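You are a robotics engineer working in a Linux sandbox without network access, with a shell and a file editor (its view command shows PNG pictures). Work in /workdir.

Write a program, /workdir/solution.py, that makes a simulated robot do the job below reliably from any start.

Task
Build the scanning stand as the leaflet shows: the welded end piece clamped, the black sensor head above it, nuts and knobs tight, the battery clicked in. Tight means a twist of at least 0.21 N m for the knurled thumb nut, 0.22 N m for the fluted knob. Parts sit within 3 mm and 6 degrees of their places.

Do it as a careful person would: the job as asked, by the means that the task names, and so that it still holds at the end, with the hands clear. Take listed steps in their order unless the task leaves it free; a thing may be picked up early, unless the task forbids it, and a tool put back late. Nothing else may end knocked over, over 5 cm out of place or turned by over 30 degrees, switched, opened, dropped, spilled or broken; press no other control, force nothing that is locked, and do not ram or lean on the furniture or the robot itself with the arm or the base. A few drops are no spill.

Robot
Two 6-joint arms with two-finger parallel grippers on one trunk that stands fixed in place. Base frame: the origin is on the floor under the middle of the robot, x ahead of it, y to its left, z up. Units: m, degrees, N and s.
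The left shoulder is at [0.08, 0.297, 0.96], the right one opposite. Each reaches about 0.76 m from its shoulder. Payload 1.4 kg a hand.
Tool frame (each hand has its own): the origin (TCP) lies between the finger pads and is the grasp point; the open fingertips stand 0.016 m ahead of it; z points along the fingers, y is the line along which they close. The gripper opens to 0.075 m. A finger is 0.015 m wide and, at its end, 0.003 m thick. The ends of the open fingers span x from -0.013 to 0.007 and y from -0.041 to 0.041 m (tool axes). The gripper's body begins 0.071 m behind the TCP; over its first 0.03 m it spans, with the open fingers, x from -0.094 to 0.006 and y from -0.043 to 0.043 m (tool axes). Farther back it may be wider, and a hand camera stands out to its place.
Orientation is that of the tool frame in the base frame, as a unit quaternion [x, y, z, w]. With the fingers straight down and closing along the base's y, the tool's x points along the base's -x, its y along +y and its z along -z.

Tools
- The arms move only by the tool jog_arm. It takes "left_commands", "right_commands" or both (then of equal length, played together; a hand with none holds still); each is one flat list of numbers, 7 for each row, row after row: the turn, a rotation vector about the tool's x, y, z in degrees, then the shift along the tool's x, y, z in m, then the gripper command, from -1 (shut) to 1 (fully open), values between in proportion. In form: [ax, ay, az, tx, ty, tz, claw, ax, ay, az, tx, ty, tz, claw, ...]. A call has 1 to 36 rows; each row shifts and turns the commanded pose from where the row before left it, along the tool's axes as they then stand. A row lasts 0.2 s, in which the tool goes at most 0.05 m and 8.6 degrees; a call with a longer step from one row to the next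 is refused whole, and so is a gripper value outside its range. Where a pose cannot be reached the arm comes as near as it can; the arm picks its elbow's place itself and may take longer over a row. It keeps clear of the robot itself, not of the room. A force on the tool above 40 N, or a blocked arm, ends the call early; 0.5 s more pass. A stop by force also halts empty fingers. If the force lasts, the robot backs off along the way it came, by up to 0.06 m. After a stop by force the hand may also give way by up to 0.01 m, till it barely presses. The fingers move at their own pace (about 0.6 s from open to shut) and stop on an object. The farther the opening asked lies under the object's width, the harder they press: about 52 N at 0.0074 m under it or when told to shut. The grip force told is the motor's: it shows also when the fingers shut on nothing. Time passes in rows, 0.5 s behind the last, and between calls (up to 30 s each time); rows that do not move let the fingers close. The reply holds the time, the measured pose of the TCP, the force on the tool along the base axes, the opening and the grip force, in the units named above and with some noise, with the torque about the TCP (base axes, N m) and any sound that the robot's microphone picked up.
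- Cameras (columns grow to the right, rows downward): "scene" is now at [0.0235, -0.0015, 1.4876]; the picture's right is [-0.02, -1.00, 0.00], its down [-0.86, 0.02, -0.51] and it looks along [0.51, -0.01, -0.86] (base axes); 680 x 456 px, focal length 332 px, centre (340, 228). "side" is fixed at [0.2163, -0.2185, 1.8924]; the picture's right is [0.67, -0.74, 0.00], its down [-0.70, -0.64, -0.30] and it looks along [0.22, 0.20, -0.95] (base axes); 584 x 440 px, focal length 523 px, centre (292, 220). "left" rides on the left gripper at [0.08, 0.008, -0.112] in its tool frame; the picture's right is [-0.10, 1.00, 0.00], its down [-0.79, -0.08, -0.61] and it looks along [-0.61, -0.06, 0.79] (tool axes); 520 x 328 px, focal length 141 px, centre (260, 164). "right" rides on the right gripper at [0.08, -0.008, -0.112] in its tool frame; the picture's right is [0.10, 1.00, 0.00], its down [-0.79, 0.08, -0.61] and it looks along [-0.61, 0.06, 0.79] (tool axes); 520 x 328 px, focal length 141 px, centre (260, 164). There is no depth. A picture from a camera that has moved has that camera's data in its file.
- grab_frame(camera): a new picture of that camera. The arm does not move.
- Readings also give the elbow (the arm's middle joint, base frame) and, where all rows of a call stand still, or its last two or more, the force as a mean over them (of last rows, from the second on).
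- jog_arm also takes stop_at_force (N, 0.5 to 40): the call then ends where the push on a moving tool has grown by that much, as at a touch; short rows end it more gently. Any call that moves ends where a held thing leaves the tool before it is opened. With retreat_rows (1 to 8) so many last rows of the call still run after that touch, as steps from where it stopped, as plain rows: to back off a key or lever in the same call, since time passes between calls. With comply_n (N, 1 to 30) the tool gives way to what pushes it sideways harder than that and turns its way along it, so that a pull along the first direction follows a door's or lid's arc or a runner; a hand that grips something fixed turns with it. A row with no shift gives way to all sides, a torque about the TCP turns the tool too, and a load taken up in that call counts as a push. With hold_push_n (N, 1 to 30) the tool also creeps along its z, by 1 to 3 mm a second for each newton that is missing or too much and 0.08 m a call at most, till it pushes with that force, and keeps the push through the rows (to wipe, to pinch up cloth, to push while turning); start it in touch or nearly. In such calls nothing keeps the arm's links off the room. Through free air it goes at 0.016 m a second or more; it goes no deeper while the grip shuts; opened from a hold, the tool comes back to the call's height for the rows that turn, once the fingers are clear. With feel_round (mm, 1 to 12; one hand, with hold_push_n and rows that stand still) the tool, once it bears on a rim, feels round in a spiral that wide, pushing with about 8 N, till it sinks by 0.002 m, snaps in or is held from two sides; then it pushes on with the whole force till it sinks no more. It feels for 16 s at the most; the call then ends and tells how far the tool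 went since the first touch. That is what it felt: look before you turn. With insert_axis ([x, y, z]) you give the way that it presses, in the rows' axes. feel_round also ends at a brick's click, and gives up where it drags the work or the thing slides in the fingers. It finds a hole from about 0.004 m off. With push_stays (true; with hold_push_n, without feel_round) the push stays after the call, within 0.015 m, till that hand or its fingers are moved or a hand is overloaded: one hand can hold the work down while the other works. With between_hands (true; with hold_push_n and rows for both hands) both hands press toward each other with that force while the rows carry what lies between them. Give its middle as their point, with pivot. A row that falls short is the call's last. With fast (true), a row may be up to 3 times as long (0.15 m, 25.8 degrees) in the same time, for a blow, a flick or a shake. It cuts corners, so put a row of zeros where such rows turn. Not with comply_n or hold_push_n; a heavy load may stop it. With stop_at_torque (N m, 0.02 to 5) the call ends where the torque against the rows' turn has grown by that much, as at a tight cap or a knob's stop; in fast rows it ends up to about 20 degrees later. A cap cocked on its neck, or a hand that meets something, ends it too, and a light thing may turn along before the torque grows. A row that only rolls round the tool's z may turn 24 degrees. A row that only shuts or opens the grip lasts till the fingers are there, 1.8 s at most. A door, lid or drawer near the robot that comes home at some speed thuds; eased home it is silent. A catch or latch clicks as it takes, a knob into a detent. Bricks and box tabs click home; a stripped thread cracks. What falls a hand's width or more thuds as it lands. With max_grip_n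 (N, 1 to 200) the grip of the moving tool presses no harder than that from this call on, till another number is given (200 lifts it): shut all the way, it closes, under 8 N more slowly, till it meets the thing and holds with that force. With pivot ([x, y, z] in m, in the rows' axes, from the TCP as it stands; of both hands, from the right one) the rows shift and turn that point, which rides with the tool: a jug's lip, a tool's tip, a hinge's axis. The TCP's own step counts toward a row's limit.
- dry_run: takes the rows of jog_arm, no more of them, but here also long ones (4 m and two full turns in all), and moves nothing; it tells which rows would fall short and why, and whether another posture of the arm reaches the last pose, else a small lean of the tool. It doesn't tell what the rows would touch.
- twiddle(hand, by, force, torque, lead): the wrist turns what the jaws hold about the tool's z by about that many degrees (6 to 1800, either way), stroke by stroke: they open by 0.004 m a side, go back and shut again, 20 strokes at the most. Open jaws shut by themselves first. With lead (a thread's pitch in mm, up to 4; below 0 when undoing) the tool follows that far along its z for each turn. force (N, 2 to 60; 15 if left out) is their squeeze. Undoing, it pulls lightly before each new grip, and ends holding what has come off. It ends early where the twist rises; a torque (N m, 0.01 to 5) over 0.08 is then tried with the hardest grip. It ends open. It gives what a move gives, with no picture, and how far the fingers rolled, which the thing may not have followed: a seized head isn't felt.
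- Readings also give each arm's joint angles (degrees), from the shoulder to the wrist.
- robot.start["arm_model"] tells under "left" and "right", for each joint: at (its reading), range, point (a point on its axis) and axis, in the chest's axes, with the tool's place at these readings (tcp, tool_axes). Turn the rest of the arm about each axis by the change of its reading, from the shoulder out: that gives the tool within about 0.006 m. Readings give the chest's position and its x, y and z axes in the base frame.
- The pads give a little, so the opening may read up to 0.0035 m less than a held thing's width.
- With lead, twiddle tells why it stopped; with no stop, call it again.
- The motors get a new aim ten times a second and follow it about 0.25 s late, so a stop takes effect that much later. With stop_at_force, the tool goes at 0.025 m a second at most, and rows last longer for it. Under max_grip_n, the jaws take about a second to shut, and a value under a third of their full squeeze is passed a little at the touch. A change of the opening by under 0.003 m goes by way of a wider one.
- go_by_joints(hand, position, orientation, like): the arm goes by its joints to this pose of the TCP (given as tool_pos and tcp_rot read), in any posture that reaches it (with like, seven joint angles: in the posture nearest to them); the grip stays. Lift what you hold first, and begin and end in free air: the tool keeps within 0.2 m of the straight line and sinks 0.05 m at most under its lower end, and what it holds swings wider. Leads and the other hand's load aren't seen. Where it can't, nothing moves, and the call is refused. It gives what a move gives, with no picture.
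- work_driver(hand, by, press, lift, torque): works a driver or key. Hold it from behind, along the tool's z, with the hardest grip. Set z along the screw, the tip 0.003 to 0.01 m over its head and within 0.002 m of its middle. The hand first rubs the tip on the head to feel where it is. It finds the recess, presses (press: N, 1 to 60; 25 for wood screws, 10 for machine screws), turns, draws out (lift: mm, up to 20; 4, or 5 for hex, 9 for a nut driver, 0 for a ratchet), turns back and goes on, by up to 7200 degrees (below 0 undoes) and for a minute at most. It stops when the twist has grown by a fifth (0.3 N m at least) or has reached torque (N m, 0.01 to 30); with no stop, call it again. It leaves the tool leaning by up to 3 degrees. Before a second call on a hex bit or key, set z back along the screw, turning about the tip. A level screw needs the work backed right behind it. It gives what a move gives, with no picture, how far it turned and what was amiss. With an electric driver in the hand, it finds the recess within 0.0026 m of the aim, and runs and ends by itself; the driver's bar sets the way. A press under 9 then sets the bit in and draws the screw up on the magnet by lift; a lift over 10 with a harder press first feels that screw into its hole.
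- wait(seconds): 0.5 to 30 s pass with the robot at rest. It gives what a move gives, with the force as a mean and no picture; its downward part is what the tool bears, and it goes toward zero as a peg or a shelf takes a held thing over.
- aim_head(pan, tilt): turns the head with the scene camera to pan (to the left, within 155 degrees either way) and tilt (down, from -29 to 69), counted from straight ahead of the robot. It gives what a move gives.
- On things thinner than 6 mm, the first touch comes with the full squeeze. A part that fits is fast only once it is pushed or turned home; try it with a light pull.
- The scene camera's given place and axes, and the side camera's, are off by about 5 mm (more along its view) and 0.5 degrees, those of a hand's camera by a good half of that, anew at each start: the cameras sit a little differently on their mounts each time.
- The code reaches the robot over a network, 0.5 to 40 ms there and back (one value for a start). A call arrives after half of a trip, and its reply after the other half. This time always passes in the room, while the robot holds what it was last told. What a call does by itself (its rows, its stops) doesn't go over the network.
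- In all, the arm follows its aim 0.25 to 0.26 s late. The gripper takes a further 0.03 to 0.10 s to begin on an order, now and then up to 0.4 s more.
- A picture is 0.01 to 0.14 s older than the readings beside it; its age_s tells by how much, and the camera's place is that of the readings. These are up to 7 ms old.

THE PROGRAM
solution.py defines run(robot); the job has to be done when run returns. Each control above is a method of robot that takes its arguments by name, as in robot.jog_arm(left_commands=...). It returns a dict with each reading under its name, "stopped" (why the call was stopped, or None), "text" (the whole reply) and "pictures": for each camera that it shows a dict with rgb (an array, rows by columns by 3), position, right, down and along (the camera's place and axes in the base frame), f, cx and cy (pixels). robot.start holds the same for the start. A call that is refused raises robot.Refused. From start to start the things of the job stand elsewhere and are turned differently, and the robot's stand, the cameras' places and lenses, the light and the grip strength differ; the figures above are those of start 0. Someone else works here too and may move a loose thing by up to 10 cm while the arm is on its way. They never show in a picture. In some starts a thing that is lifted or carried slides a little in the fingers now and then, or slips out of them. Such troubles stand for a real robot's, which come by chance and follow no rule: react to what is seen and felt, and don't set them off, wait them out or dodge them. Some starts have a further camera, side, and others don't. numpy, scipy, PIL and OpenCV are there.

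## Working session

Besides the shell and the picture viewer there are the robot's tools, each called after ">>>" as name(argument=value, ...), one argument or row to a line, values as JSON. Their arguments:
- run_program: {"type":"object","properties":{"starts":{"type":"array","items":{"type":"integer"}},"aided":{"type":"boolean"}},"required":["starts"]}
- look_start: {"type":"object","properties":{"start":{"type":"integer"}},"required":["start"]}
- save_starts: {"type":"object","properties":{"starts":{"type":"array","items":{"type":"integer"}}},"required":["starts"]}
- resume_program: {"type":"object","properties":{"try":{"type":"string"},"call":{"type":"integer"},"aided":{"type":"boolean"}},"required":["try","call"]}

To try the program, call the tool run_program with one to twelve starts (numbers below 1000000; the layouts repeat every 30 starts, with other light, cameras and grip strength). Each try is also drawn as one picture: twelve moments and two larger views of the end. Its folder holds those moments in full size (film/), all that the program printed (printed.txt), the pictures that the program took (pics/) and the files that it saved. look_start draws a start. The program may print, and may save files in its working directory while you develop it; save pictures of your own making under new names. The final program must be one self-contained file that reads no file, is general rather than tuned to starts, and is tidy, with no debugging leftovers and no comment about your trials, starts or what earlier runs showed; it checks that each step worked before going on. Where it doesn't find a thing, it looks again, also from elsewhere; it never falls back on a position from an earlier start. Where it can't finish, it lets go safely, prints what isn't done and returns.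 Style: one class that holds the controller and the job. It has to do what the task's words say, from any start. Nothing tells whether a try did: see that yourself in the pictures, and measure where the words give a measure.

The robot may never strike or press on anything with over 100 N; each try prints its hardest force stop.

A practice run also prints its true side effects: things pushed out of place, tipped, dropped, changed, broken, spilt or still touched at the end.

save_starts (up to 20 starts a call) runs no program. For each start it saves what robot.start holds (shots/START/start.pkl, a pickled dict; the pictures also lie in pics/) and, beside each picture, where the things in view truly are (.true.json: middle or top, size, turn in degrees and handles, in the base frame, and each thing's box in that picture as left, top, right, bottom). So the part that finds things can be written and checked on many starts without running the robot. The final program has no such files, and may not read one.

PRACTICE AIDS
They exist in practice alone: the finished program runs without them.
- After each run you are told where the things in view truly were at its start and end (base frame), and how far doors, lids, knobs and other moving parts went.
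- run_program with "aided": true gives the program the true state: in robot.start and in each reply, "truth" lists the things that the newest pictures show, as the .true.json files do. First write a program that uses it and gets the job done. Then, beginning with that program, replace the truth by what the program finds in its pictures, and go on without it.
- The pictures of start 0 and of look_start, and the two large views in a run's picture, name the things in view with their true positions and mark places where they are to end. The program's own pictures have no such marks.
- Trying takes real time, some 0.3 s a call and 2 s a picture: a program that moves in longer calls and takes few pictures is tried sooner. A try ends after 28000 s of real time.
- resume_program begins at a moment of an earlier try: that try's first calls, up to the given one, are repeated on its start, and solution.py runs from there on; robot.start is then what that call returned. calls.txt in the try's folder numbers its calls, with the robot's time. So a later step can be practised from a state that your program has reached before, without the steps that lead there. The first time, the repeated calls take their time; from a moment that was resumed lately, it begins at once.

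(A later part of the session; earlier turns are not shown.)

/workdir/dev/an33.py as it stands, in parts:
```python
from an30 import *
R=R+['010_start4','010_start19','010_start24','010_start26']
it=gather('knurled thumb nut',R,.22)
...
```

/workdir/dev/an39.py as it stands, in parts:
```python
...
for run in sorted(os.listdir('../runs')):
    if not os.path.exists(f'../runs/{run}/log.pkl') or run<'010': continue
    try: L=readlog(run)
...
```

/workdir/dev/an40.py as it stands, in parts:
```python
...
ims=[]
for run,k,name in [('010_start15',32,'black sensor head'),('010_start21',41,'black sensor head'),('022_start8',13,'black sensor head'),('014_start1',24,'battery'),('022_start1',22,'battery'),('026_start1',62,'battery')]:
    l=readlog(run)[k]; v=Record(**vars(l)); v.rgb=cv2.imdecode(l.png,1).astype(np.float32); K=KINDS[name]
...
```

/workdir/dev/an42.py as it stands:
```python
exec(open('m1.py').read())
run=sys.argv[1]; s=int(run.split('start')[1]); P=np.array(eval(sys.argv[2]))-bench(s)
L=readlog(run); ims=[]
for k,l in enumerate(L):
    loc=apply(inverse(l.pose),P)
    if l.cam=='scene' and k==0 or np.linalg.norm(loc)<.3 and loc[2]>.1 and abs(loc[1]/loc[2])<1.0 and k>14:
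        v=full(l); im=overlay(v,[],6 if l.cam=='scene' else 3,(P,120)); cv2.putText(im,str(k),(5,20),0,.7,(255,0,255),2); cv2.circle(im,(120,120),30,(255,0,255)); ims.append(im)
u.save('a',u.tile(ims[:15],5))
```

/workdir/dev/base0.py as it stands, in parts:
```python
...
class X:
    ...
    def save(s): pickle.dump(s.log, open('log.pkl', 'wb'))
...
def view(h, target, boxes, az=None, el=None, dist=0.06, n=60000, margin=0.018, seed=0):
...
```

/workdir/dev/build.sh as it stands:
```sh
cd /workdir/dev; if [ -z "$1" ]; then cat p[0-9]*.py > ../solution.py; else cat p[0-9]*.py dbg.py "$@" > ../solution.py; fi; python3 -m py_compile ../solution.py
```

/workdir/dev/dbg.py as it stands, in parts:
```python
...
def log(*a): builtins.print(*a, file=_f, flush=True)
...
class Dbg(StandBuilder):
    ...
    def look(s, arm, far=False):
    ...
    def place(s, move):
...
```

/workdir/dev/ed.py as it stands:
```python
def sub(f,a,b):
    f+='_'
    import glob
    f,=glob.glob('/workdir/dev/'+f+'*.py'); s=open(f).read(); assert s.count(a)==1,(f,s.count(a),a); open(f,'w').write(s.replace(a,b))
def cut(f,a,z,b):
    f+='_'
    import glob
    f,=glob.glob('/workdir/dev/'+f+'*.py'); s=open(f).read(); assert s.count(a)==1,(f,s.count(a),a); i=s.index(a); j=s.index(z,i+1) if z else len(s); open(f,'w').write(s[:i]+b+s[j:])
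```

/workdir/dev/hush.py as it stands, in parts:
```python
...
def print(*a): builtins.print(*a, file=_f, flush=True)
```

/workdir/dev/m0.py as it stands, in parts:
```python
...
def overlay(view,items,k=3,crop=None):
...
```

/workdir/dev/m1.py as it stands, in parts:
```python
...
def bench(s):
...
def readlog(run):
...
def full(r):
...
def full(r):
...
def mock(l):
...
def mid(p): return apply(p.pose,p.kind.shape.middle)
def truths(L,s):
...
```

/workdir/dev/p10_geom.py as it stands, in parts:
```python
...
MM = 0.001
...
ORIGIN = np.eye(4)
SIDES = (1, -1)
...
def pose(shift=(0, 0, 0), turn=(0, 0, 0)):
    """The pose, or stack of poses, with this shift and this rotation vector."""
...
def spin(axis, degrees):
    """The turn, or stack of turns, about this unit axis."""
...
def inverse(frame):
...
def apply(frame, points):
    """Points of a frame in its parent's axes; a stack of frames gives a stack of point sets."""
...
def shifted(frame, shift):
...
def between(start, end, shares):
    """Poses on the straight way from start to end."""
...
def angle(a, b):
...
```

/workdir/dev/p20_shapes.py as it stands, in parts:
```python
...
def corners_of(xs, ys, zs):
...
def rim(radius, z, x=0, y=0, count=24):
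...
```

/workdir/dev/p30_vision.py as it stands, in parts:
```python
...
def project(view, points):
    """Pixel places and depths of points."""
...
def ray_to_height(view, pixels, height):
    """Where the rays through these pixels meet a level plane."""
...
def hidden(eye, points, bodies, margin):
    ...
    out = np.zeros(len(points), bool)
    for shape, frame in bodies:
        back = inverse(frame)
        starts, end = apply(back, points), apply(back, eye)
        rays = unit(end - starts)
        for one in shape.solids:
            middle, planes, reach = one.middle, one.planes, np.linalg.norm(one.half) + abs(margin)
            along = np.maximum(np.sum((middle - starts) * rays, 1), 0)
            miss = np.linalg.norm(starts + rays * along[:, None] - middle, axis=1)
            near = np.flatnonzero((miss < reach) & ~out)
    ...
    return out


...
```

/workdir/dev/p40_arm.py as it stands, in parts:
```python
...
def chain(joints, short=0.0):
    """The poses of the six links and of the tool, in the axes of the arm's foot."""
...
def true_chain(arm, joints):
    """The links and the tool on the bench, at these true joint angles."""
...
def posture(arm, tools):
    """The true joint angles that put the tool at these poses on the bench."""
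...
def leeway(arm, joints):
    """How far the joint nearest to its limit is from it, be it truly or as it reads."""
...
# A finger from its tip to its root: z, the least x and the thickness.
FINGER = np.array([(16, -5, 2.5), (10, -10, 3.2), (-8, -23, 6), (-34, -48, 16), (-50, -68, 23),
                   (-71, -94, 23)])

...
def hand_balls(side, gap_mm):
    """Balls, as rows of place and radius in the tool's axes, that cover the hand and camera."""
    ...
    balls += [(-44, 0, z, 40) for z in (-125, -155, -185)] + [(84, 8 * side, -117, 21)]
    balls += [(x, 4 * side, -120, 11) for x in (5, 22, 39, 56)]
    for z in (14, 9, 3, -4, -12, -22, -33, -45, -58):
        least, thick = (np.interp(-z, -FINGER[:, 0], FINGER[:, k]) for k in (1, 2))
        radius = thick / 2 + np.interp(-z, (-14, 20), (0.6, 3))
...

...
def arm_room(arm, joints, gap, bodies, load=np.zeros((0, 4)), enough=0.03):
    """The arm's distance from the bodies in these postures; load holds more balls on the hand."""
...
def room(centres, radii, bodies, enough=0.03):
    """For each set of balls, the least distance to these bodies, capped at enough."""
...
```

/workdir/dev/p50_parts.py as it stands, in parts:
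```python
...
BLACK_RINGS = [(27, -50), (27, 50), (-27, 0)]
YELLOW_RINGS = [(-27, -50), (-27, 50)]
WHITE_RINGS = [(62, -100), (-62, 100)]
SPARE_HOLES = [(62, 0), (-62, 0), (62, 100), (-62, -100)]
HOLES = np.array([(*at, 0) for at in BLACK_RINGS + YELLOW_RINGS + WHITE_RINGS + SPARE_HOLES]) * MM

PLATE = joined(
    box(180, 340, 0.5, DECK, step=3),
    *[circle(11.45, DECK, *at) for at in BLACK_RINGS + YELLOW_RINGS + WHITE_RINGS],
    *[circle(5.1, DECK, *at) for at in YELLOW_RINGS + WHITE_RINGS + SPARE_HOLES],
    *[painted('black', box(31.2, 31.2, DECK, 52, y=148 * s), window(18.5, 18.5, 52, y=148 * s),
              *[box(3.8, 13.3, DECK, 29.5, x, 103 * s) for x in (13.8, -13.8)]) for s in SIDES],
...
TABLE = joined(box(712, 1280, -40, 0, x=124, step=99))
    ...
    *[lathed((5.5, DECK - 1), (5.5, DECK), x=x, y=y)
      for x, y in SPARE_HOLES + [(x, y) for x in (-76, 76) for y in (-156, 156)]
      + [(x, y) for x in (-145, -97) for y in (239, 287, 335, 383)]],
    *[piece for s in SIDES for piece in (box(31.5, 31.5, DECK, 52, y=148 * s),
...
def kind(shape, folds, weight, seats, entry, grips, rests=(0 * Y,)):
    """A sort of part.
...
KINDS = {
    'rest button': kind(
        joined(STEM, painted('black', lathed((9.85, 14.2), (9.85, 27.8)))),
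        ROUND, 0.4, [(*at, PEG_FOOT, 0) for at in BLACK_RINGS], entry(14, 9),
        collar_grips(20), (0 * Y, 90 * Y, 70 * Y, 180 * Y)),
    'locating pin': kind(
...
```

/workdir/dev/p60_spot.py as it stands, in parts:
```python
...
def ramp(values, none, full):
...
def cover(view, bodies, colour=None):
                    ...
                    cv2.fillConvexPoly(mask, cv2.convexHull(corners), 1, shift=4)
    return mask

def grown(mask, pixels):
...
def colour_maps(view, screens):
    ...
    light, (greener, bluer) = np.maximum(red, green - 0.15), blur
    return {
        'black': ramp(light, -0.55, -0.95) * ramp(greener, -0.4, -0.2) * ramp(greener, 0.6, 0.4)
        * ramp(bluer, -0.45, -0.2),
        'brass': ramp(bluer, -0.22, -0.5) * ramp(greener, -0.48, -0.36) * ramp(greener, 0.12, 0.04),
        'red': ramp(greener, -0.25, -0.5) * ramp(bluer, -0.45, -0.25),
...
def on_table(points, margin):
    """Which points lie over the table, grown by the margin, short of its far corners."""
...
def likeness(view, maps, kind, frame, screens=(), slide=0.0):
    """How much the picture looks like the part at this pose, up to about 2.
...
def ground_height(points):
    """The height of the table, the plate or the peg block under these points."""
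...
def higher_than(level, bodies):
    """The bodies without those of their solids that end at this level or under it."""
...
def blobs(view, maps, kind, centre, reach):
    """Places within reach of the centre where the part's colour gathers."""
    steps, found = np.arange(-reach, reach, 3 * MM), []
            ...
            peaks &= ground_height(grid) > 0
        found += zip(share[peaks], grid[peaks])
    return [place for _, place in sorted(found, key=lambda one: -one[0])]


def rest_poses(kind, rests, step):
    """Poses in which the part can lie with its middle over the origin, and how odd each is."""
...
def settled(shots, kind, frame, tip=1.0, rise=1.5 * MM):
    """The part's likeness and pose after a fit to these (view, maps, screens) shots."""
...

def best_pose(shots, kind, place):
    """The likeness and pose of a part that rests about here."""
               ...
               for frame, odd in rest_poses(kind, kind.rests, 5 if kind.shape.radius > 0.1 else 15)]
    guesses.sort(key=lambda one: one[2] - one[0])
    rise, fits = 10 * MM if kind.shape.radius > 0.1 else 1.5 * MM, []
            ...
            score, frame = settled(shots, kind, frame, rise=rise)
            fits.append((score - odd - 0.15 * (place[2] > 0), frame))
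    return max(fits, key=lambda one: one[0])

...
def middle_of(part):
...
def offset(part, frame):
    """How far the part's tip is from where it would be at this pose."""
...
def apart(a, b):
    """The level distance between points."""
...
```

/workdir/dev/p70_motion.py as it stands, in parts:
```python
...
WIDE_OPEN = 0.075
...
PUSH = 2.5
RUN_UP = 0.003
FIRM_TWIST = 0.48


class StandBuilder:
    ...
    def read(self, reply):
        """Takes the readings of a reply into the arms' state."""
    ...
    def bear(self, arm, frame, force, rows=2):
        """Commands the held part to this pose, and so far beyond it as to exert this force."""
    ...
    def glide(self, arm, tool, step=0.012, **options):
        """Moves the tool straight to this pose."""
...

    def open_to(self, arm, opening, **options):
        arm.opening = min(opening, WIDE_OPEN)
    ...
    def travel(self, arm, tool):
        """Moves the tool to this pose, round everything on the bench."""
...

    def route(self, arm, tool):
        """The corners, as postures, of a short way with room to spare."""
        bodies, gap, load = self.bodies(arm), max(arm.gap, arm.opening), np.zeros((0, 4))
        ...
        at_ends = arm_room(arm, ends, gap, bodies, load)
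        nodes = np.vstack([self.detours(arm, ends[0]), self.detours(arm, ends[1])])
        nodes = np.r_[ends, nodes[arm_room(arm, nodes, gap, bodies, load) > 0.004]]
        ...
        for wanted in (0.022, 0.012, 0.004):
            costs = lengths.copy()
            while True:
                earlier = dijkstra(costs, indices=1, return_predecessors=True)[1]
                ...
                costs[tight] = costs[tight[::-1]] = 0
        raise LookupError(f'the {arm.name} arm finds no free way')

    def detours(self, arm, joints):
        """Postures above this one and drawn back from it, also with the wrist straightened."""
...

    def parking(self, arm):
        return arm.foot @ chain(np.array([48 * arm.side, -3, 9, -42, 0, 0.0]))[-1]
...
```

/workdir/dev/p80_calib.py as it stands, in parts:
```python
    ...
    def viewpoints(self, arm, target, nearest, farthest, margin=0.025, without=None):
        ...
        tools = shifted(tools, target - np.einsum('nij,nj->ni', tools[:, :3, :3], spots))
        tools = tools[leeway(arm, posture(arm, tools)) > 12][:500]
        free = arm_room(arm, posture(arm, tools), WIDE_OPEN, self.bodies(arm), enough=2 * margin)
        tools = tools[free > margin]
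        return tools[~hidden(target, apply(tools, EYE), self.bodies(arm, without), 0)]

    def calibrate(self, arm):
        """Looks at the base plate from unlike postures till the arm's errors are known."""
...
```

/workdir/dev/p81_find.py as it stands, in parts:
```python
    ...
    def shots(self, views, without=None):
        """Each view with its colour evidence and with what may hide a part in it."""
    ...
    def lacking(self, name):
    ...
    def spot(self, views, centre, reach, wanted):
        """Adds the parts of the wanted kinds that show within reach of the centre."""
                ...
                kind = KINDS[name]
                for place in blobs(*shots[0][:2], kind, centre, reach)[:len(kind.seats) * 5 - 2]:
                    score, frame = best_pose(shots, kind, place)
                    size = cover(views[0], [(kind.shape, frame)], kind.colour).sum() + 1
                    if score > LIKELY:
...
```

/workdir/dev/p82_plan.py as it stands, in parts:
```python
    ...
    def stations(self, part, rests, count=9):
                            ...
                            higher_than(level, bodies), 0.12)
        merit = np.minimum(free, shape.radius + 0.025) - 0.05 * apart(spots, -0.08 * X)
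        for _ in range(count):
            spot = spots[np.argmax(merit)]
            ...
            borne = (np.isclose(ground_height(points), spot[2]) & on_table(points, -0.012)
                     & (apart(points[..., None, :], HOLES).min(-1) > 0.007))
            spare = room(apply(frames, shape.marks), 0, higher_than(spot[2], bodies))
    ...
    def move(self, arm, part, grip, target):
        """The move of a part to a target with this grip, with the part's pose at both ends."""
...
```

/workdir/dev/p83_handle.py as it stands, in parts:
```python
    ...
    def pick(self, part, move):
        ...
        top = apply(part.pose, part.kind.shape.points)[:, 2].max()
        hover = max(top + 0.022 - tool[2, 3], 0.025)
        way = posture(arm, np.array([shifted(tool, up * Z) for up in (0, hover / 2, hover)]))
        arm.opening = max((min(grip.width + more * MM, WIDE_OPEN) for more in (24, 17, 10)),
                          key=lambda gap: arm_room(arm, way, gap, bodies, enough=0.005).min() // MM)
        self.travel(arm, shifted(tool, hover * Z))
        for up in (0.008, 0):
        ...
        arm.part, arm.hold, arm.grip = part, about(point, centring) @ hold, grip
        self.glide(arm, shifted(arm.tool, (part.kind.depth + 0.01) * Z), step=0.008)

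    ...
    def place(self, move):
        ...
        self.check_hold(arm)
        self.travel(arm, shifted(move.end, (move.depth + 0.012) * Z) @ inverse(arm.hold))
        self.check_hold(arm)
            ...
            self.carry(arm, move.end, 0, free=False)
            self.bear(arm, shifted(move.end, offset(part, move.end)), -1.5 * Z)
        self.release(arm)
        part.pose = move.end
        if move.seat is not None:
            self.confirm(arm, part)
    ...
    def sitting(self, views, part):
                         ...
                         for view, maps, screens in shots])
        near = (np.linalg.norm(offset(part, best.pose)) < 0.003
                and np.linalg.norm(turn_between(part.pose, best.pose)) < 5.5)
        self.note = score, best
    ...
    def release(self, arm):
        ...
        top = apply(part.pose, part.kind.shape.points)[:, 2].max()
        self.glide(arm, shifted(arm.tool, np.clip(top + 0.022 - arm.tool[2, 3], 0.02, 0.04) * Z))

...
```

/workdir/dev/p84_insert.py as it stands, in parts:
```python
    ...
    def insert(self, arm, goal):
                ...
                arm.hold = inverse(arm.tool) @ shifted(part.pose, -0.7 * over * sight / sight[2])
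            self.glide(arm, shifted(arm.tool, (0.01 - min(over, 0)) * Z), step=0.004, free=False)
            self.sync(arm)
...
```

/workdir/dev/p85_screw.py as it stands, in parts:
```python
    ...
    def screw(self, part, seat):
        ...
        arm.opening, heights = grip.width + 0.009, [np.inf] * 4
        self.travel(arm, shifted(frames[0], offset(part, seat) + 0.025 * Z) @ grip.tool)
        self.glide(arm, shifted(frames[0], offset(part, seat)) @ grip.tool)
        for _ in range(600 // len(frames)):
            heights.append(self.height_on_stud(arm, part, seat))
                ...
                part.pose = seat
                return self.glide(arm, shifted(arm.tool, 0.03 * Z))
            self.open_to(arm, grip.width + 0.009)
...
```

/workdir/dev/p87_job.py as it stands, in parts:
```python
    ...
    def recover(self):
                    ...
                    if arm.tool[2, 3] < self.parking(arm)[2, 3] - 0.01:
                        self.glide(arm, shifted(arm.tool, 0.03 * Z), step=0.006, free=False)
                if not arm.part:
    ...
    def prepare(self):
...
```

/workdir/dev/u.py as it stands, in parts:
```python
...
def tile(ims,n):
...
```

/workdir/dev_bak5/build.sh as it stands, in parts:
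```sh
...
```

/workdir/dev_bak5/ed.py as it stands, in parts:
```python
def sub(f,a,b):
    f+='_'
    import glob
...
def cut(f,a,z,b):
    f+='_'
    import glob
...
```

View /workdir/v/a.png

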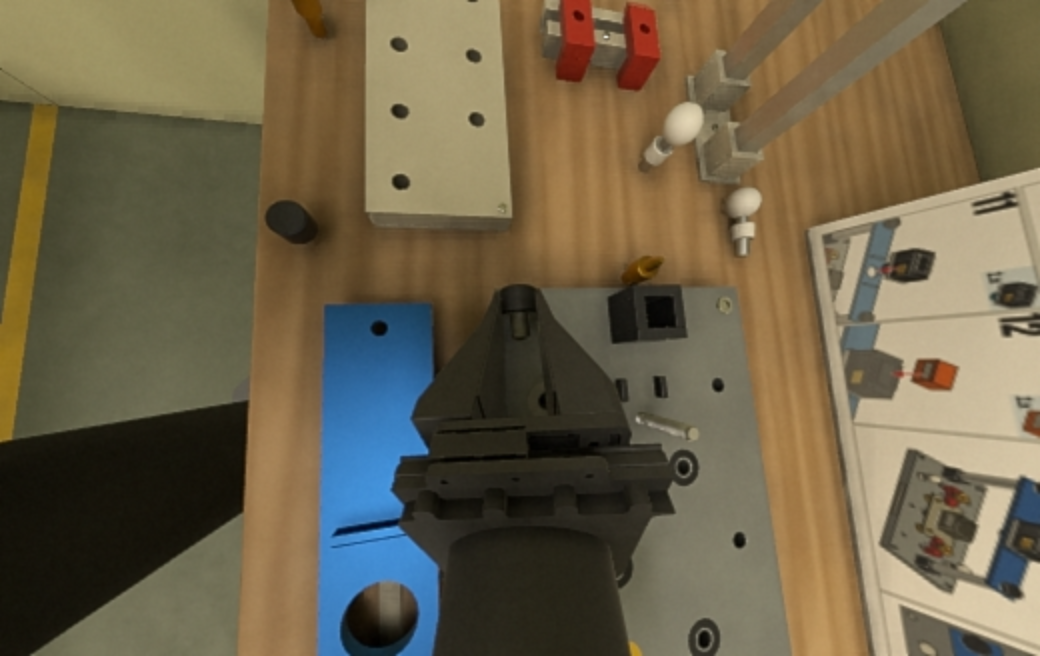

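```bash
cd /workdir/dev && cat > e12.py <<'E'
def run(robot):
    global BENCH
    BENCH=np.zeros(3)
    s=Dbg(robot)
    try:
        s.prepare(); arm=s.arms[1]; s.calibrate(arm); arm.opening=.02
        bodies=higher_than(0,s.bodies(arm))
        spots=corners_of(np.arange(-.17,.1,.02),np.arange(-.55,-.2,.02),(0,))
        for tilt,roll in ((0,0),(45,0),(55,0),(70,0),(45,25),(45,-25),(0,62),(0,-62),(-70,0),(-50,50),(-50,-50)):
            R=spin(Z,np.arange(0,360,20))@spin(X,roll)@spin(Y,180+tilt)
            if tilt and R[0][2,0]*tilt<0: R=spin(Z,np.arange(0,360,20))@spin(X,roll)@spin(Y,180-tilt)
            balls=hand_balls(arm.side,20); low=apply(R[0],balls[:,:3])[:,2]-balls[:,3]; k=low.argmin()
            T=(pose(spots-low[k]*Z)[:,None]@R).reshape(-1,4,4); q=posture(arm,T)
            merit=np.minimum(leeway(arm,q),leeway(arm,posture(arm,shifted(T,.04*Z)))).clip(None,20)/20+arm_room(arm,q,.02,bodies)/.015+2*on_table(apply(T,balls[k,:3]),-.04)
            tool=T[merit.argmax()]
            if merit.max()<4.2: log('skip',tilt,roll,merit.max()); continue
            s.travel(arm,shifted(tool,.035*Z)); s.look(arm); out=[]
            for h in (25,20,15,10,5,0,-5,-10):
                r=s.glide(arm,shifted(tool,h*MM*Z),step=.003,free=False); d=(arm.tool-tool)[2,3]/MM; out.append(f'{h}:{d:.1f}/{arm.force[2]:.0f}')
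                if d-h>12: break
            log('PROBE',tilt,roll,balls[k]*1e3,*out); s.glide(arm,shifted(tool,.04*Z))
    except Exception: log(traceback.format_exc())
E
sh build.sh ids.py e12.py
```

```text
(no output)
```

>>> run_program(
  starts=[1],
  aided=true,
)

```text
start 1: the program ran to its end; ended at 263 s after 159 calls; force stops 0; side effects: none; picture: runs/029_start1/film.png
truly, at the start (base frame, m): rest button middle [0.265, 0.123, 0.754], turned -148.0 degrees; rest button middle [0.358, 0.453, 0.754], turned 86.0 degrees; rest button middle [0.462, 0.491, 0.754], turned -93.0 degrees; locating pin middle [0.399, 0.476, 0.761], turned 137.0 degrees; locating pin middle [0.324, 0.186, 0.761], turned 11.0 degrees; reference target middle [0.518, 0.325, 0.768], turned -163.0 degrees; reference target middle [0.52, 0.227, 0.768], turned 118.0 degrees; welded end piece middle [0.366, -0.265, 0.761], turned 62.0 degrees; strap clamp middle [0.277, 0.414, 0.746], turned 101.0 degrees; strap clamp middle [0.492, 0.395, 0.754], turned 77.0 degrees; square post middle [0.595, 0.35, 0.83], turned -90.0 degrees; square post middle [0.595, 0.286, 0.83], turned -90.0 degrees; sensor bridge middle [0.326, 0.0, 0.762], turned -90.0 degrees; black sensor head middle [0.505, -0.295, 0.78], turned 130.0 degrees; knurled thumb nut middle [0.284, 0.212, 0.748], turned 173.0 degrees; knurled thumb nut middle [0.428, 0.412, 0.748], turned -81.0 degrees
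truly, at the end (base frame, m): rest button middle [0.265, 0.123, 0.754], turned -148.0 degrees; rest button middle [0.358, 0.453, 0.754], turned 86.0 degrees; rest button middle [0.462, 0.491, 0.754], turned -93.0 degrees; locating pin middle [0.399, 0.476, 0.761], turned 137.0 degrees; locating pin middle [0.324, 0.186, 0.761], turned 11.0 degrees; reference target middle [0.518, 0.325, 0.768], turned -163.0 degrees; reference target middle [0.52, 0.227, 0.768], turned 118.0 degrees; welded end piece middle [0.366, -0.265, 0.761], turned 62.0 degrees; strap clamp middle [0.277, 0.414, 0.746], turned 101.0 degrees; strap clamp middle [0.492, 0.395, 0.754], turned 77.0 degrees; square post middle [0.595, 0.35, 0.83], turned -90.0 degrees; square post middle [0.595, 0.286, 0.83], turned -90.0 degrees; sensor bridge middle [0.326, 0.0, 0.762], turned -90.0 degrees; black sensor head middle [0.505, -0.295, 0.78], turned 130.0 degrees; knurled thumb nut middle [0.284, 0.212, 0.748], turned 173.0 degrees; knurled thumb nut middle [0.428, 0.412, 0.748], turned -81.0 degrees
```

```bash
cd /workdir/dev && grep -v "look#" ../runs/029_start1/out.txt | cut -c1-200; rm -f ../v/*; OMP_NUM_THREADS=1 python3 an42.py 028_start3 "[.628,.139,.755]"
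```

```text
scene#0
calibrate n7 t9 right
PROBE 0 0 [-5.3 11.4 14.0  2.0] 25:24.0/1 20:20.6/2 15:16.7/1 10:10.3/2 5:6.2/2 0:1.0/2 -5:0.3/5 -10:-0.1/9
PROBE 45 0 [-66.4  21.5 -58.0  14.5] 25:25.5/2 20:19.6/1 15:15.1/2 10:9.8/3 5:9.3/4 0:9.0/6 -5:9.2/8
PROBE 55 0 [-66.4  21.5 -58.0  14.5] 25:24.7/1 20:19.4/3 15:14.9/2 10:11.4/5 5:11.5/6 0:11.4/9 -5:11.2/12
PROBE 70 0 [-77.0 -33.0 -88.0  23.0] 25:25.0/2 20:18.8/2 15:13.9/2 10:9.8/1 5:5.6/4 0:5.3/5 -5:5.5/9 -10:5.7/10
PROBE 45 25 [-77.0 -33.0 -88.0  23.0] 25:24.9/1 20:19.8/2 15:15.0/0 10:11.3/3 5:11.0/6 0:11.0/8 -5:11.6/12
PROBE 45 -25 [-77.0  33.0 -88.0  23.0] 25:25.2/2 20:19.4/3 15:14.8/1 10:10.5/3 5:10.6/7 0:10.1/9 -5:10.4/11
PROBE 0 62 [ -5.3 -11.4  14.0   2.0] 25:25.1/2 20:20.2/3 15:14.8/2 10:9.6/2 5:5.5/2 0:1.7/2 -5:0.9/7 -10:0.3/7
PROBE 0 -62 [-5.3 11.4 14.0  2.0] 25:23.9/2 20:18.7/1 15:12.8/1 10:9.9/2 5:4.6/2 0:1.2/4 -5:1.1/3 -10:0.4/7
PROBE -70 0 [  84.0   -8.0 -117.0   21.0] 25:23.2/2 20:19.5/2 15:13.2/2 10:9.1/2 5:3.7/3 0:-0.5/2 -5:-4.5/4 -10:-4.6/9
PROBE -50 50 [  84.0   -8.0 -117.0   21.0] 25:26.4/1 20:20.0/1 15:13.9/1 10:9.7/3 5:5.5/3 0:0.4/2 -5:-0.5/4 -10:-0.8/5
PROBE -50 -50 [ 5.1 11.4 14.0  2.0] 25:24.4/2 20:21.0/2 15:14.8/3 10:10.4/2 5:5.3/2 0:1.5/3 -5:1.0/7 -10:0.4/9
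```

View /workdir/v/a.png

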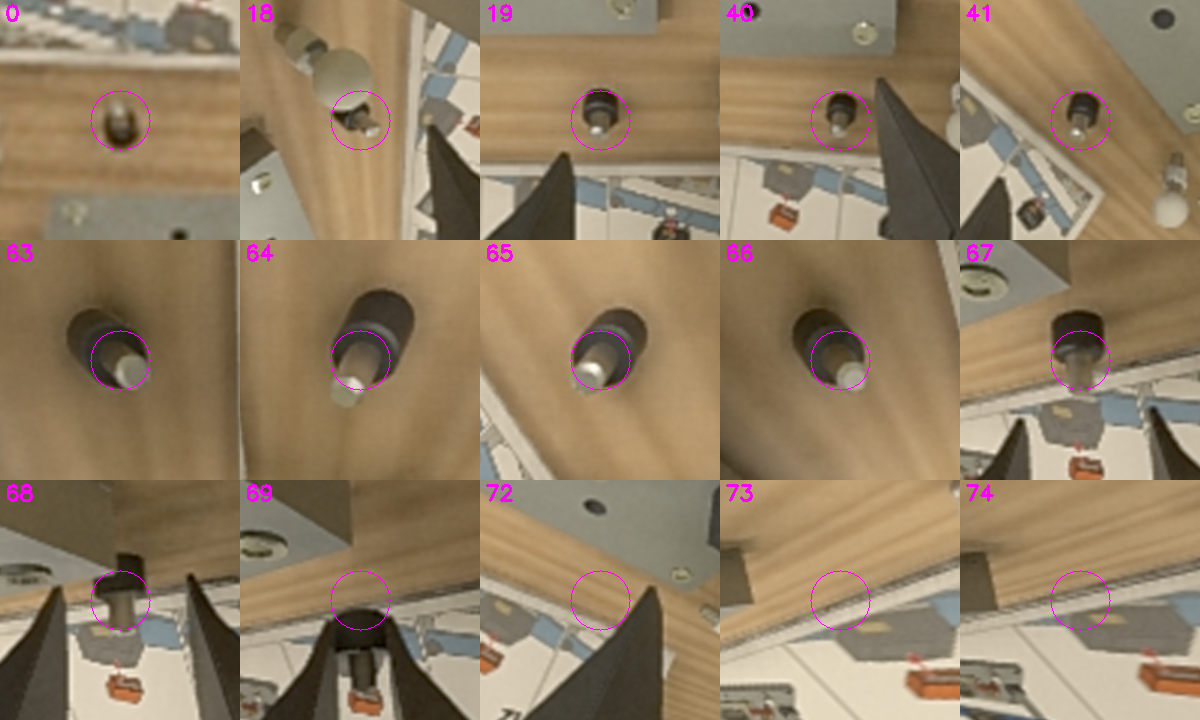

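```bash
cd /workdir/dev && cp -r /workdir/dev /workdir/dev_bak6
cat > /tmp/e.py <<'E'
from ed import *
# hand outline
sub('p40',"""(-34, -48, 16), (-50, -68, 23),
                   (-71, -94, 23)])""","""(-34, -54, 16), (-52, -94, 23),
                   (-71, -94, 23)])""")
sub('p40',"""    balls += [(x, 4 * side, -120, 11) for x in (5, 22, 39, 56)]
""","""    balls += [(x, 4 * side, -120, 11) for x in (5, 22, 39, 56)]
    balls += [(-91, s * (gap_mm / 2 + y), -55.5, 5) for s in SIDES for y in (3, 20)]
""")
# cover
cut('p60','    for shape, frame in bodies:\n        for one in shape.solids:\n            if colour in','    return mask',"""    for shape, frame in bodies:
        eye = apply(inverse(frame), view.pose[:3, 3])
        for one in sorted(shape.solids, key=lambda one: -np.linalg.norm(one.middle - eye)):
            pixels, depth = project(view, apply(frame, one.corners))
            if depth.max() > 0.01:
                corners = cv2.convexHull(np.int32(pixels.clip(-1e4, 1e4) * 16))
                cv2.fillConvexPoly(mask, corners, int(colour in (None, one.colour)), shift=4)
""")
sub('p60',"""            fits.append((score - odd - 0.15 * (place[2] > 0), frame))
""","""            sunk = room(apply(frame, kind.shape.marks), 0, [(PLATE, ORIGIN)]) < -0.004
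            fits.append((score - odd - 0.15 * (place[2] > 0) - 0.5 * sunk, frame))
""")
# route
sub('p70','''    def route(self, arm, tool):
''','''    def route(self, arm, tool, strays=0):
''')
cut('p70',"        nodes = np.vstack([self.detours(arm, ends[0])","        @cache","""        nodes = np.vstack([self.detours(arm, end, strays) for end in ends])
        nodes = np.r_[ends, nodes[arm_room(arm, nodes, gap, bodies, load) > 0.004]]
        places = chain(nodes)[-1][:, :3, 3]
        low = ramp(arm_room(arm, nodes, gap, bodies[:1], load, OVERHEAD), OVERHEAD, 0.04)
        lengths = (np.linalg.norm(places[:, None] - places, axis=2) + 0.03
                   + np.abs(nodes[:, None] - nodes).max(2) * 0.002)

""")
sub('p70',"            costs = lengths.copy()\n","            costs = lengths + 2 * np.maximum(low[:, None], low) * apart(places[:, None], places)\n")
sub('p70',"""        raise LookupError(f'the {arm.name} arm finds no free way')
""","""        if strays:
            raise LookupError(f'the {arm.name} arm finds no free way')
        return self.route(arm, tool, strays=60)
""")
cut('p70','    def detours(self, arm, joints):','    def parking','''    def detours(self, arm, joints, strays):
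        """Postures above and behind this one, also with the wrist straight, and some at random."""
        tool, plain = true_chain(arm, joints * [(1, 1, 1, 1, 1, 1), (1, 1, 1, 1, 0, 0)])[-1]
        shifts = pose([up * Z - back * spin(Z, joints[0])[:3, 0]
                       for up in (0.03, 0.08, 0.14, 0.21, 0.3) for back in (0, 0.04, 0.11, 0.22)])
        nudges = pose(self.chance.normal(-0.03 * Z, (0.03, 0.01, 0.02), (strays, 3)),
                      self.chance.normal(0, (5, 15, 5), (strays, 3)))
        postures = posture(arm, np.r_[shifts @ tool, shifts @ plain, tool @ nudges])
        return postures[leeway(arm, postures) > 0]

    @staticmethod
    def raised(arm, tool, height):
        """This tool pose so much higher, or as high as the arm gets."""
        tools = pose(np.outer(np.linspace(0, height, 13), Z)) @ tool
        return tools[np.cumprod(leeway(arm, posture(arm, tools[1:])) > -1.5).sum()]

''')
sub('p70',"RUN_UP = 0.003\n","RUN_UP = 0.003\nOVERHEAD = 0.085\n")
# viewpoints
sub('p80',"""        free = arm_room(arm, posture(arm, tools), WIDE_OPEN, self.bodies(arm), enough=2 * margin)
        tools = tools[free > margin]
""","""        bodies = self.bodies(arm) + [(TABLE, pose((OVERHEAD - 0.02 - margin) * Z))]
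        tools = tools[arm_room(arm, posture(arm, tools), WIDE_OPEN, bodies, enough=0.07) > margin]
""")
sub('p80',"leeway(arm, posture(arm, tools)) > 12][:500]","(leeway(arm, posture(arm, tools)) > 12) & (tools[:, 2, 3] > OVERHEAD)][:500]")
# stations
sub('p50',"HOLES = np.array([(*at, 0) for at in BLACK_RINGS + YELLOW_RINGS + WHITE_RINGS + SPARE_HOLES]) * MM\n",
"""SCREWS = [(x, y) for x in (-76, 76) for y in (-156, 156)]
UNEVEN = np.array([(*at, 0) for at in BLACK_RINGS + YELLOW_RINGS + WHITE_RINGS + SPARE_HOLES
                   + SCREWS]) * MM
""")
sub('p50',"""      for x, y in SPARE_HOLES + [(x, y) for x in (-76, 76) for y in (-156, 156)]
""","""      for x, y in SPARE_HOLES + SCREWS
""")
sub('p82',"HOLES).min(-1) > 0.007","UNEVEN).min(-1) > 0.008")
sub('p82',"""        merit = np.minimum(free, shape.radius + 0.025) - 0.05 * apart(spots, -0.08 * X)
""","""        merit = (np.minimum(free, shape.radius + 0.025) - 0.05 * apart(spots, -0.08 * X)
                 + self.chance.uniform(0, 0.002, len(spots)))
        rims = spots[:, None] + rim(20, 0, count=8) * MM
        merit[(np.ptp(ground_height(rims), axis=1) > 0) | ~on_table(spots, -0.04)] = -1
""")
# pick, release
sub('p83',"""        hover = max(top + 0.022 - tool[2, 3], 0.025)
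        way = posture(arm, np.array([shifted(tool, up * Z) for up in (0, hover / 2, hover)]))
""","""        hover = self.raised(arm, tool, max(top + 0.022 - tool[2, 3], 0.025))
        way = posture(arm, between(tool, hover, (0, 0.5, 1)))
""")
sub('p83',"self.travel(arm, shifted(tool, hover * Z))","self.travel(arm, hover)")
sub('p83',"self.glide(arm, shifted(arm.tool, np.clip(top + 0.022 - arm.tool[2, 3], 0.02, 0.04) * Z))","self.lift(arm, np.clip(top + 0.022 - arm.tool[2, 3], 0.02, 0.04))")
sub('p83',"self.glide(arm, shifted(arm.tool, (part.kind.depth + 0.01) * Z), step=0.008)","self.lift(arm, part.kind.depth + 0.01, step=0.008)")
sub('p70',"    def open_to(self","""    def lift(self, arm, height, **options):
        self.glide(arm, self.raised(arm, arm.tool, height), **options)

    def open_to(self""")
sub('p84',"self.glide(arm, shifted(arm.tool, (0.01 - min(over, 0)) * Z), step=0.004, free=False)","self.lift(arm, 0.01 - min(over, 0), step=0.004, free=False)")
sub('p85',"return self.glide(arm, shifted(arm.tool, 0.03 * Z))","return self.lift(arm, 0.03)")
sub('p85',"""        self.travel(arm, shifted(frames[0], offset(part, seat) + 0.025 * Z) @ grip.tool)
        self.glide(arm, shifted(frames[0], offset(part, seat)) @ grip.tool)
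""","""        first = shifted(frames[0], offset(part, seat)) @ grip.tool
        self.travel(arm, self.raised(arm, first, 0.025))
        self.glide(arm, first)
""")
sub('p87',"self.glide(arm, shifted(arm.tool, 0.03 * Z), step=0.006, free=False)","self.lift(arm, 0.03, step=0.006, free=False)")
sub('p83',"self.travel(arm, shifted(move.end, (move.depth + 0.012) * Z) @ inverse(arm.hold))","self.travel(arm, self.raised(arm, move.end @ inverse(arm.hold), move.depth + 0.012))")
sub('p83',"""            self.bear(arm, shifted(move.end, offset(part, move.end)), -1.5 * Z)
""","""            self.bear(arm, shifted(move.end, offset(part, move.end)), -1.5 * Z)
            if offset(part, move.end)[2] > 0.009:
                raise RuntimeError(f'the {part.name} cannot be set down here')
""")
sub('p83',"""        near = (np.linalg.norm(offset(part, best.pose)) < 0.003
""","""        near = (np.linalg.norm(apply(best.pose, part.kind.shape.middle) - middle_of(part)) < 0.004
""")
E
PYTHONPATH=. python3 /tmp/e.py && sh build.sh && cat > an46.py <<'E'
exec(open('m1.py').read())
def test(run,name,P,sets):
    L=readlog(run); K=KINDS[name]; P=np.array(P)*MM
    for ks in sets:
        b=mock(L[ks[0]]); V=[full(L[k]) for k in ks]; sh=b.shots(V); B=blobs(*sh[0][:2],K,P,.05)
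        out=[best_pose(sh,K,p) for p in B[:2]]
        print(run,ks,[(round(float(s),2),(apply(F,K.shape.middle)*1e3).round().tolist(),round(angle(F[:3,2],Z))) for s,F in out],[(np.round((np.array(t['centre'])-bench(int(run.split('t')[-1])))*1e3).tolist(),t['tilt']) for t in L[ks[0]].truth if t['name']==name and t['centre'][0]>.6])
test('028_start3','rest button',(146,139,0),[[0],[19],[40],[41],[63,64]])
test('028_start24','rest button',(290,215,0),[[k] for k in range(35,52)][::2]+[[38,39],[48,49],[50,51]])
E
OMP_NUM_THREADS=1 python3 an46.py
```

```text
028_start3 [0] [] [([146.0, 139.0, 14.0], 180)]
028_start3 [19] [(0.44, [147.0, 139.0, 14.0], 180)] [([146.0, 139.0, 14.0], 180)]
028_start3 [40] [(0.32, [149.0, 139.0, 9.0], 70)] [([146.0, 139.0, 14.0], 180)]
028_start3 [41] [(0.69, [147.0, 141.0, 13.0], 180)] [([146.0, 139.0, 14.0], 180)]
028_start3 [63, 64] [(1.31, [146.0, 139.0, 13.0], 179)] [([146.0, 139.0, 14.0], 180)]
028_start24 [35] [(0.68, [283.0, 212.0, 9.0], 70)] [([284.0, 212.0, 9.0], 70)]
028_start24 [37] [(0.95, [291.0, 202.0, 9.0], 70)] [([284.0, 212.0, 9.0], 70)]
028_start24 [39] [(0.92, [286.0, 211.0, 9.0], 70)] [([284.0, 212.0, 9.0], 70)]
028_start24 [41] [(1.16, [293.0, 211.0, 9.0], 70)] [([284.0, 212.0, 9.0], 70)]
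028_start24 [43] [(0.4, [287.0, 207.0, 8.0], 90)] [([285.0, 207.0, 10.0], 90)]
028_start24 [45] [(0.29, [285.0, 207.0, 10.0], 90)] [([285.0, 207.0, 10.0], 90)]
028_start24 [47] [(0.5, [286.0, 206.0, 9.0], 90)] [([285.0, 207.0, 10.0], 90)]
028_start24 [49] [(0.84, [289.0, 209.0, 9.0], 90), (0.85, [289.0, 209.0, 9.0], 90)] [([285.0, 207.0, 10.0], 90)]
028_start24 [51] [(0.75, [286.0, 207.0, 9.0], 90)] [([285.0, 207.0, 10.0], 90)]
028_start24 [38, 39] [(0.43, [284.0, 214.0, 11.0], 90)] [([284.0, 212.0, 9.0], 70)]
028_start24 [48, 49] [(0.69, [286.0, 208.0, 10.0], 90)] [([285.0, 207.0, 10.0], 90)]
028_start24 [50, 51] [(0.56, [286.0, 207.0, 10.0], 90)] [([285.0, 207.0, 10.0], 90)]
```

```bash
cd /workdir/dev && cat > an47.py <<'E'
exec(open('m1.py').read())
ims=[];ms=[]
def test(run,name,P,sets):
    L=readlog(run); K=KINDS[name]; P=np.array(P)*MM
    for ks in sets:
        b=mock(L[ks[0]]); V=[full(L[k]) for k in ks]; sh=b.shots(V); s,F=best_pose(sh,K,P); v=V[0]; z=9 if v.cam=='scene' else 5
        ims.append(overlay(v,[(K.shape,F,[])],z,(P+.01*Z,100))); w=Record(**vars(v)); w.rgb=np.dstack([(sh[0][1][K.colour]+1)*127]*3); ms.append(overlay(w,[],z,(P+.01*Z,100))); print(ks,round(s,2),end=' ')
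test('028_start3','rest button',(146,139,0),[[0],[40]])
test('028_start24','rest button',(285,210,0),[[38,39],[41],[45],[50,51]])
u.save('a',u.tile(ims+ms,6))
E
rm -f ../v/*; OMP_NUM_THREADS=1 python3 an47.py
```

```text
[0] -0.07 [40] 0.4 [38, 39] 0.43 [41] 1.17 [45] 0.24 [50, 51] 0.57 
```

View /workdir/v/a.png

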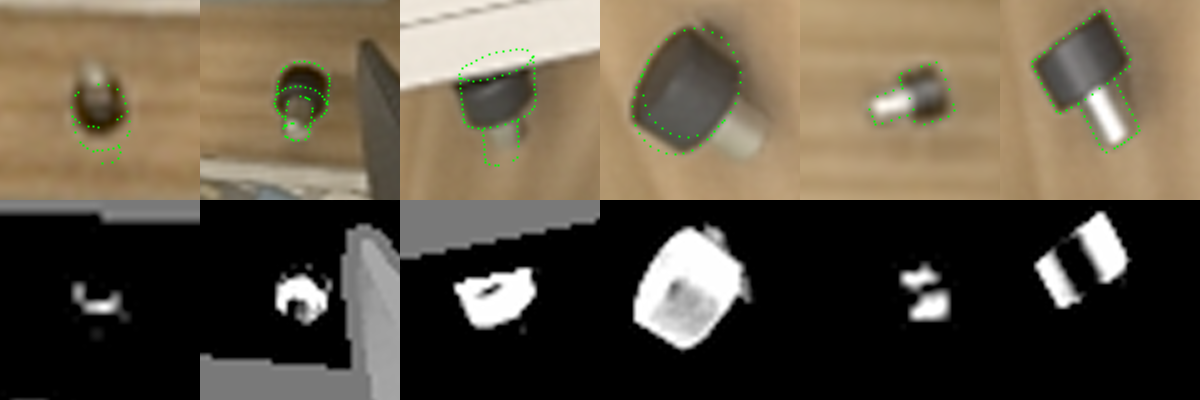

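```bash
cd /workdir/dev && ls ../runs/*/log.pkl | sed 's/.*runs\///; s/\/log.pkl//' | awk -F_start '{a[$1]=a[$1]" "$2} END{for(k in a) print k":"a[k]}' | sort; grep -l "\.spot(\|renew(" an*.py | xargs wc -l | tail -12
```

```text
004: 0
005: 0
006: 20 28 3
008: 28 3
010: 10 12 15 19 21 24 26 4
011: 15 26
012: 15
013: 15 21 24
014: 1 8 9
015: 1
016: 1
017: 1
018: 1
019: 1
020: 1
021: 1
022: 1 8 9
023: 1
024: 1
025: 1
026: 1
027: 0 1 10 12 15 19 21 24 27 3 4 9
028: 1 10 12 15 21 24 27 3 4 9
029: 1
  12 an13.py
  18 an14.py
   9 an37.py
  39 total
```

```bash
cd /workdir/dev && cat > an48.py <<'E'
exec(open('m1.py').read())
def one(run):
    s=int(run.split('t')[-1]); L=readlog(run); l=L[0]; b=mock(l); v=full(l); b.spot([v],.1*X,.64,KINDS)
    T=truths(L[:1],s); miss=[f"{t['name'].split()[-1]}{(t['c'][:2]*1e3).round().astype(int).tolist()}" for t in T if not any(p.name==t['name'] and apart(mid(p),t['c'])<.015 for p in b.parts)]
    full_={n for n in KINDS if sum(t['name']==n for t in T)==len(KINDS[n].seats)}
    bad=[f"{p.name.split()[-1]}{(mid(p)[:2]*1e3).round().astype(int).tolist()}" for p in b.parts if p.name in full_ and not any(p.name==t['name'] and apart(mid(p),t['c'])<.015 for t in T)]
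    return f"{run} lack {[n.split()[-1] for n in KINDS if b.lacking(n)]} miss {miss} false {bad}".replace("'",'')
from multiprocessing import Pool
for r in Pool(2).map(one,sys.argv[1:] or [f'027_start{k}' for k in (0,1,10,12,15,19,21,24,27,3,4,9)]+['010_start26','022_start8']):
    if '[] miss [] false []' not in r: print(r)
E
OMP_NUM_THREADS=1 python3 an48.py; cat > /tmp/e.py <<'E'
from ed import *
sub('p60',"""    return {
        'black': ramp(light, -0.55, -0.95) * ramp(greener, -0.4, -0.2) * ramp(greener, 0.6, 0.4)
        * ramp(bluer, -0.45, -0.2),
""","""    black = (ramp(light - 0.5 * (bluer + greener).clip(0, 0.4), -0.55, -0.95)
             * ramp(greener, -0.4, -0.2) * ramp(greener, 0.6, 0.4) * ramp(bluer, -0.45, -0.2))
    gleam = -grown(-grown(black, 4), 4) * ramp(bluer + greener, 0.1, 0.25)
    return {
        'black': np.maximum(black, gleam),
""")
E
PYTHONPATH=. python3 /tmp/e.py; echo; OMP_NUM_THREADS=1 python3 an48.py; OMP_NUM_THREADS=1 python3 an47.py
```

```text
027_start0 lack [button, target] miss [button[-219, -14], target[33, 303], target[-174, 289]] false [target[52, 314]]
027_start1 lack [] miss [target[36, 325], target[38, 227]] false [target[55, 234], target[54, 335]]
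027_start10 lack [nut] miss [target[-13, 283], target[132, 55], nut[167, 314]] false [target[5, 292], target[156, 55]]
027_start12 lack [target] miss [target[-120, 480], target[-121, 99]] false [target[-109, 499]]
027_start15 lack [pin] miss [pin[62, 271], target[-168, 442], target[-43, 209]] false [target[-157, 460], target[-26, 218]]
027_start19 lack [pin] miss [pin[163, 248]] false []
027_start21 lack [button] miss [button[168, 194], target[131, 125], target[-76, 459]] false [target[-60, 472], target[154, 126]]
027_start24 lack [pin] miss [button[43, 501], button[280, 227], pin[183, 392], target[-92, 451]] false [target[-80, 468], button[54, 513], button[297, 233]]
027_start27 lack [] miss [target[210, 343], target[143, 112]] false [target[169, 111], target[232, 352]]
027_start3 lack [button] miss [button[146, 139], target[40, 276], target[120, 210]] false [target[58, 287], target[140, 215]]
027_start4 lack [clamp] miss [target[35, 415], clamp[191, 360]] false [target[49, 434]]
027_start9 lack [] miss [button[47, 230], target[-1, 512], target[123, 144]] false [target[14, 530], button[62, 234], target[145, 147]]
010_start26 lack [button, pin] miss [button[240, 394], pin[-52, 381], target[89, 409], target[259, 318]] false [target[107, 418], target[280, 322]]
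022_start8 lack [pin] miss [pin[160, 375]] false []

027_start0 lack [target] miss [target[33, 303], target[-174, 289]] false [target[52, 314]]
027_start1 lack [] miss [target[36, 325], target[38, 227]] false [target[55, 234], target[54, 335]]
027_start10 lack [nut] miss [button[153, 197], target[-13, 283], target[132, 55], nut[167, 314]] false [target[5, 292], target[156, 55], button[168, 201]]
027_start12 lack [target, knob] miss [button[55, 276], target[-120, 480], target[-121, 99]] false [target[-109, 499], button[205, -354]]
027_start15 lack [pin] miss [pin[62, 271], target[-168, 442], target[-43, 209]] false [target[-157, 460], target[-26, 218]]
027_start19 lack [pin] miss [pin[163, 248]] false []
027_start21 lack [button] miss [button[168, 194], target[131, 125], target[-76, 459]] false [target[-60, 472], target[154, 126]]
027_start24 lack [pin] miss [button[43, 501], button[280, 227], pin[183, 392], target[-92, 451]] false [target[-80, 468], button[54, 513], button[297, 233]]
027_start27 lack [] miss [target[210, 343], target[143, 112]] false [target[169, 111], target[232, 352]]
027_start3 lack [button] miss [button[146, 139], target[40, 276], target[120, 210]] false [target[58, 287], target[140, 215]]
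027_start4 lack [clamp] miss [target[35, 415], clamp[191, 360]] false [target[49, 434]]
027_start9 lack [] miss [button[47, 230], target[-1, 512], target[123, 144]] false [target[14, 530], button[62, 234], target[145, 147]]
010_start26 lack [button, pin] miss [button[240, 394], pin[-52, 381], target[89, 409], target[259, 318]] false [target[107, 418], target[280, 322]]
022_start8 lack [pin] miss [pin[160, 375]] false []
[0] -0.06 [40] 0.4 [38, 39] 0.67 [41] 1.37 [45] 0.5 [50, 51] 1.04 
```

```bash
cd /workdir/dev && grep -n "gleam" p60_spot.py | head -3; cat > /tmp/e.py <<'E'
from ed import *
sub('p60','''    """Places within reach of the centre where the part's colour gathers."""''','''    """The pixels and ground levels, within reach of the centre, where the part's colour gathers."""''')
sub('p60',"""        found += zip(share[peaks], grid[peaks])
    return [place for _, place in sorted(found, key=lambda one: -one[0])]
""","""        found += [(much, pixel, level) for much, pixel in zip(share[peaks], pixels[peaks])]
    return [one[1:] for one in sorted(found, key=lambda one: -one[0])]
""")
cut('p60','def best_pose(shots, kind, place):','    guesses.sort','''def best_pose(shots, kind, pixel, level):
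    """The likeness and pose of a part that rests on this level, with its colour at this pixel."""
    view, maps, _ = shots[0]
    solids = [one for one in kind.shape.solids if one.colour]
    patch = np.average([one.middle for one in solids], 0, [one.half.prod() for one in solids])
    guesses = []
    for frame, odd in rest_poses(kind, kind.rests, 5 if kind.shape.radius > 0.1 else 15):
        at = apply(frame, patch)
        frame = shifted(frame, ray_to_height(view, pixel, at[2] + level) - at)
        guesses.append((*likeness(view, maps, kind, frame, slide=0.35), odd))
''')
sub('p60',"0.15 * (place[2] > 0)","0.15 * (level > 0)")
sub('p81',"""                for place in blobs(*shots[0][:2], kind, centre, reach)[:len(kind.seats) * 5 - 2]:
                    score, frame = best_pose(shots, kind, place)
""","""                for blob in blobs(*shots[0][:2], kind, centre, reach)[:len(kind.seats) * 5 - 2]:
                    score, frame = best_pose(shots, kind, *blob)
""")
E
PYTHONPATH=. python3 /tmp/e.py; OMP_NUM_THREADS=1 python3 an48.py
```

```text
35:    gleam = -grown(-grown(black, 4), 4) * ramp(bluer + greener, 0.1, 0.25)
37:        'black': np.maximum(black, gleam),
027_start0 lack [target] miss [target[33, 303], target[-174, 289]] false [target[52, 314]]
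027_start1 lack [] miss [target[36, 325], target[38, 227]] false [target[54, 335], target[56, 233]]
027_start10 lack [nut] miss [target[-13, 283], target[132, 55], nut[167, 314]] false [target[5, 291], target[153, 57]]
027_start12 lack [target, knob] miss [button[55, 276], target[-120, 480], target[-121, 99]] false [target[-109, 499], button[205, -354]]
027_start15 lack [pin] miss [pin[62, 271], target[-168, 442], target[-43, 209]] false [target[-157, 459], target[-25, 218]]
027_start19 lack [pin] miss [pin[163, 248]] false []
027_start21 lack [button] miss [button[168, 194], target[131, 125], target[-76, 459]] false [target[-60, 472], target[155, 125]]
027_start24 lack [pin] miss [button[43, 501], button[280, 227], pin[183, 392], target[-92, 451]] false [target[-80, 468], button[54, 511], button[297, 233]]
027_start27 lack [] miss [target[210, 343], target[143, 112]] false [target[169, 111], target[232, 352]]
027_start3 lack [button] miss [button[146, 139], target[120, 210]] false [target[140, 218]]
027_start4 lack [clamp] miss [target[35, 415], clamp[191, 360]] false [target[52, 431]]
027_start9 lack [target] miss [button[47, 230], target[-1, 512], target[123, 144]] false [target[18, 525], button[61, 237]]
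010_start26 lack [button, pin] miss [button[240, 394], pin[-52, 381], target[89, 409], target[259, 318]] false [target[107, 418], target[279, 326]]
022_start8 lack [pin] miss [pin[160, 375]] false []
```

```bash
cd /workdir/dev && cat > an47.py <<'E'
exec(open('m1.py').read())
ims=[];ms=[]
def test(s,name,P):
    L=readlog(f'027_start{s}'); K=KINDS[name]; P=np.array(P)*MM
    b=mock(L[0]); v=full(L[0]); sh=b.shots([v]); z=7; B=blobs(*sh[0][:2],K,P,.04)
    s0,F0=settled(sh,K,pose(P)); s1,F=best_pose(sh,K,*B[0]) if B else (0,F0)
    ims.append(overlay(v,[(K.shape,F,[])],z,(P+.02*Z,100))); w=Record(**vars(v)); w.rgb=np.dstack([(sh[0][1][K.colour]+1)*127]*3); ms.append(overlay(w,[(K.shape,F0,[])],z,(P+.02*Z,100))); print(s,'upright',round(s0,2),'best',round(s1,2),round(angle(F[:3,2],Z)))
for s,x,y in ((1,36,325),(10,132,55),(27,210,343),(0,-174,289)): test(s,'reference target',(x,y,0))
for s,x,y in ((9,47,230),(24,280,227)): test(s,'rest button',(x,y,0))
u.save('a',u.tile(ims+ms,6))
E
rm -f ../v/*; OMP_NUM_THREADS=1 python3 an47.py
```

```text
1 upright 1.62 best 1.64 48
10 upright 1.17 best 1.67 48
27 upright 1.07 best 1.37 48
0 upright 0.89 best 0 0
9 upright 0.88 best 0.98 70
24 upright 0.95 best 1.18 70
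```

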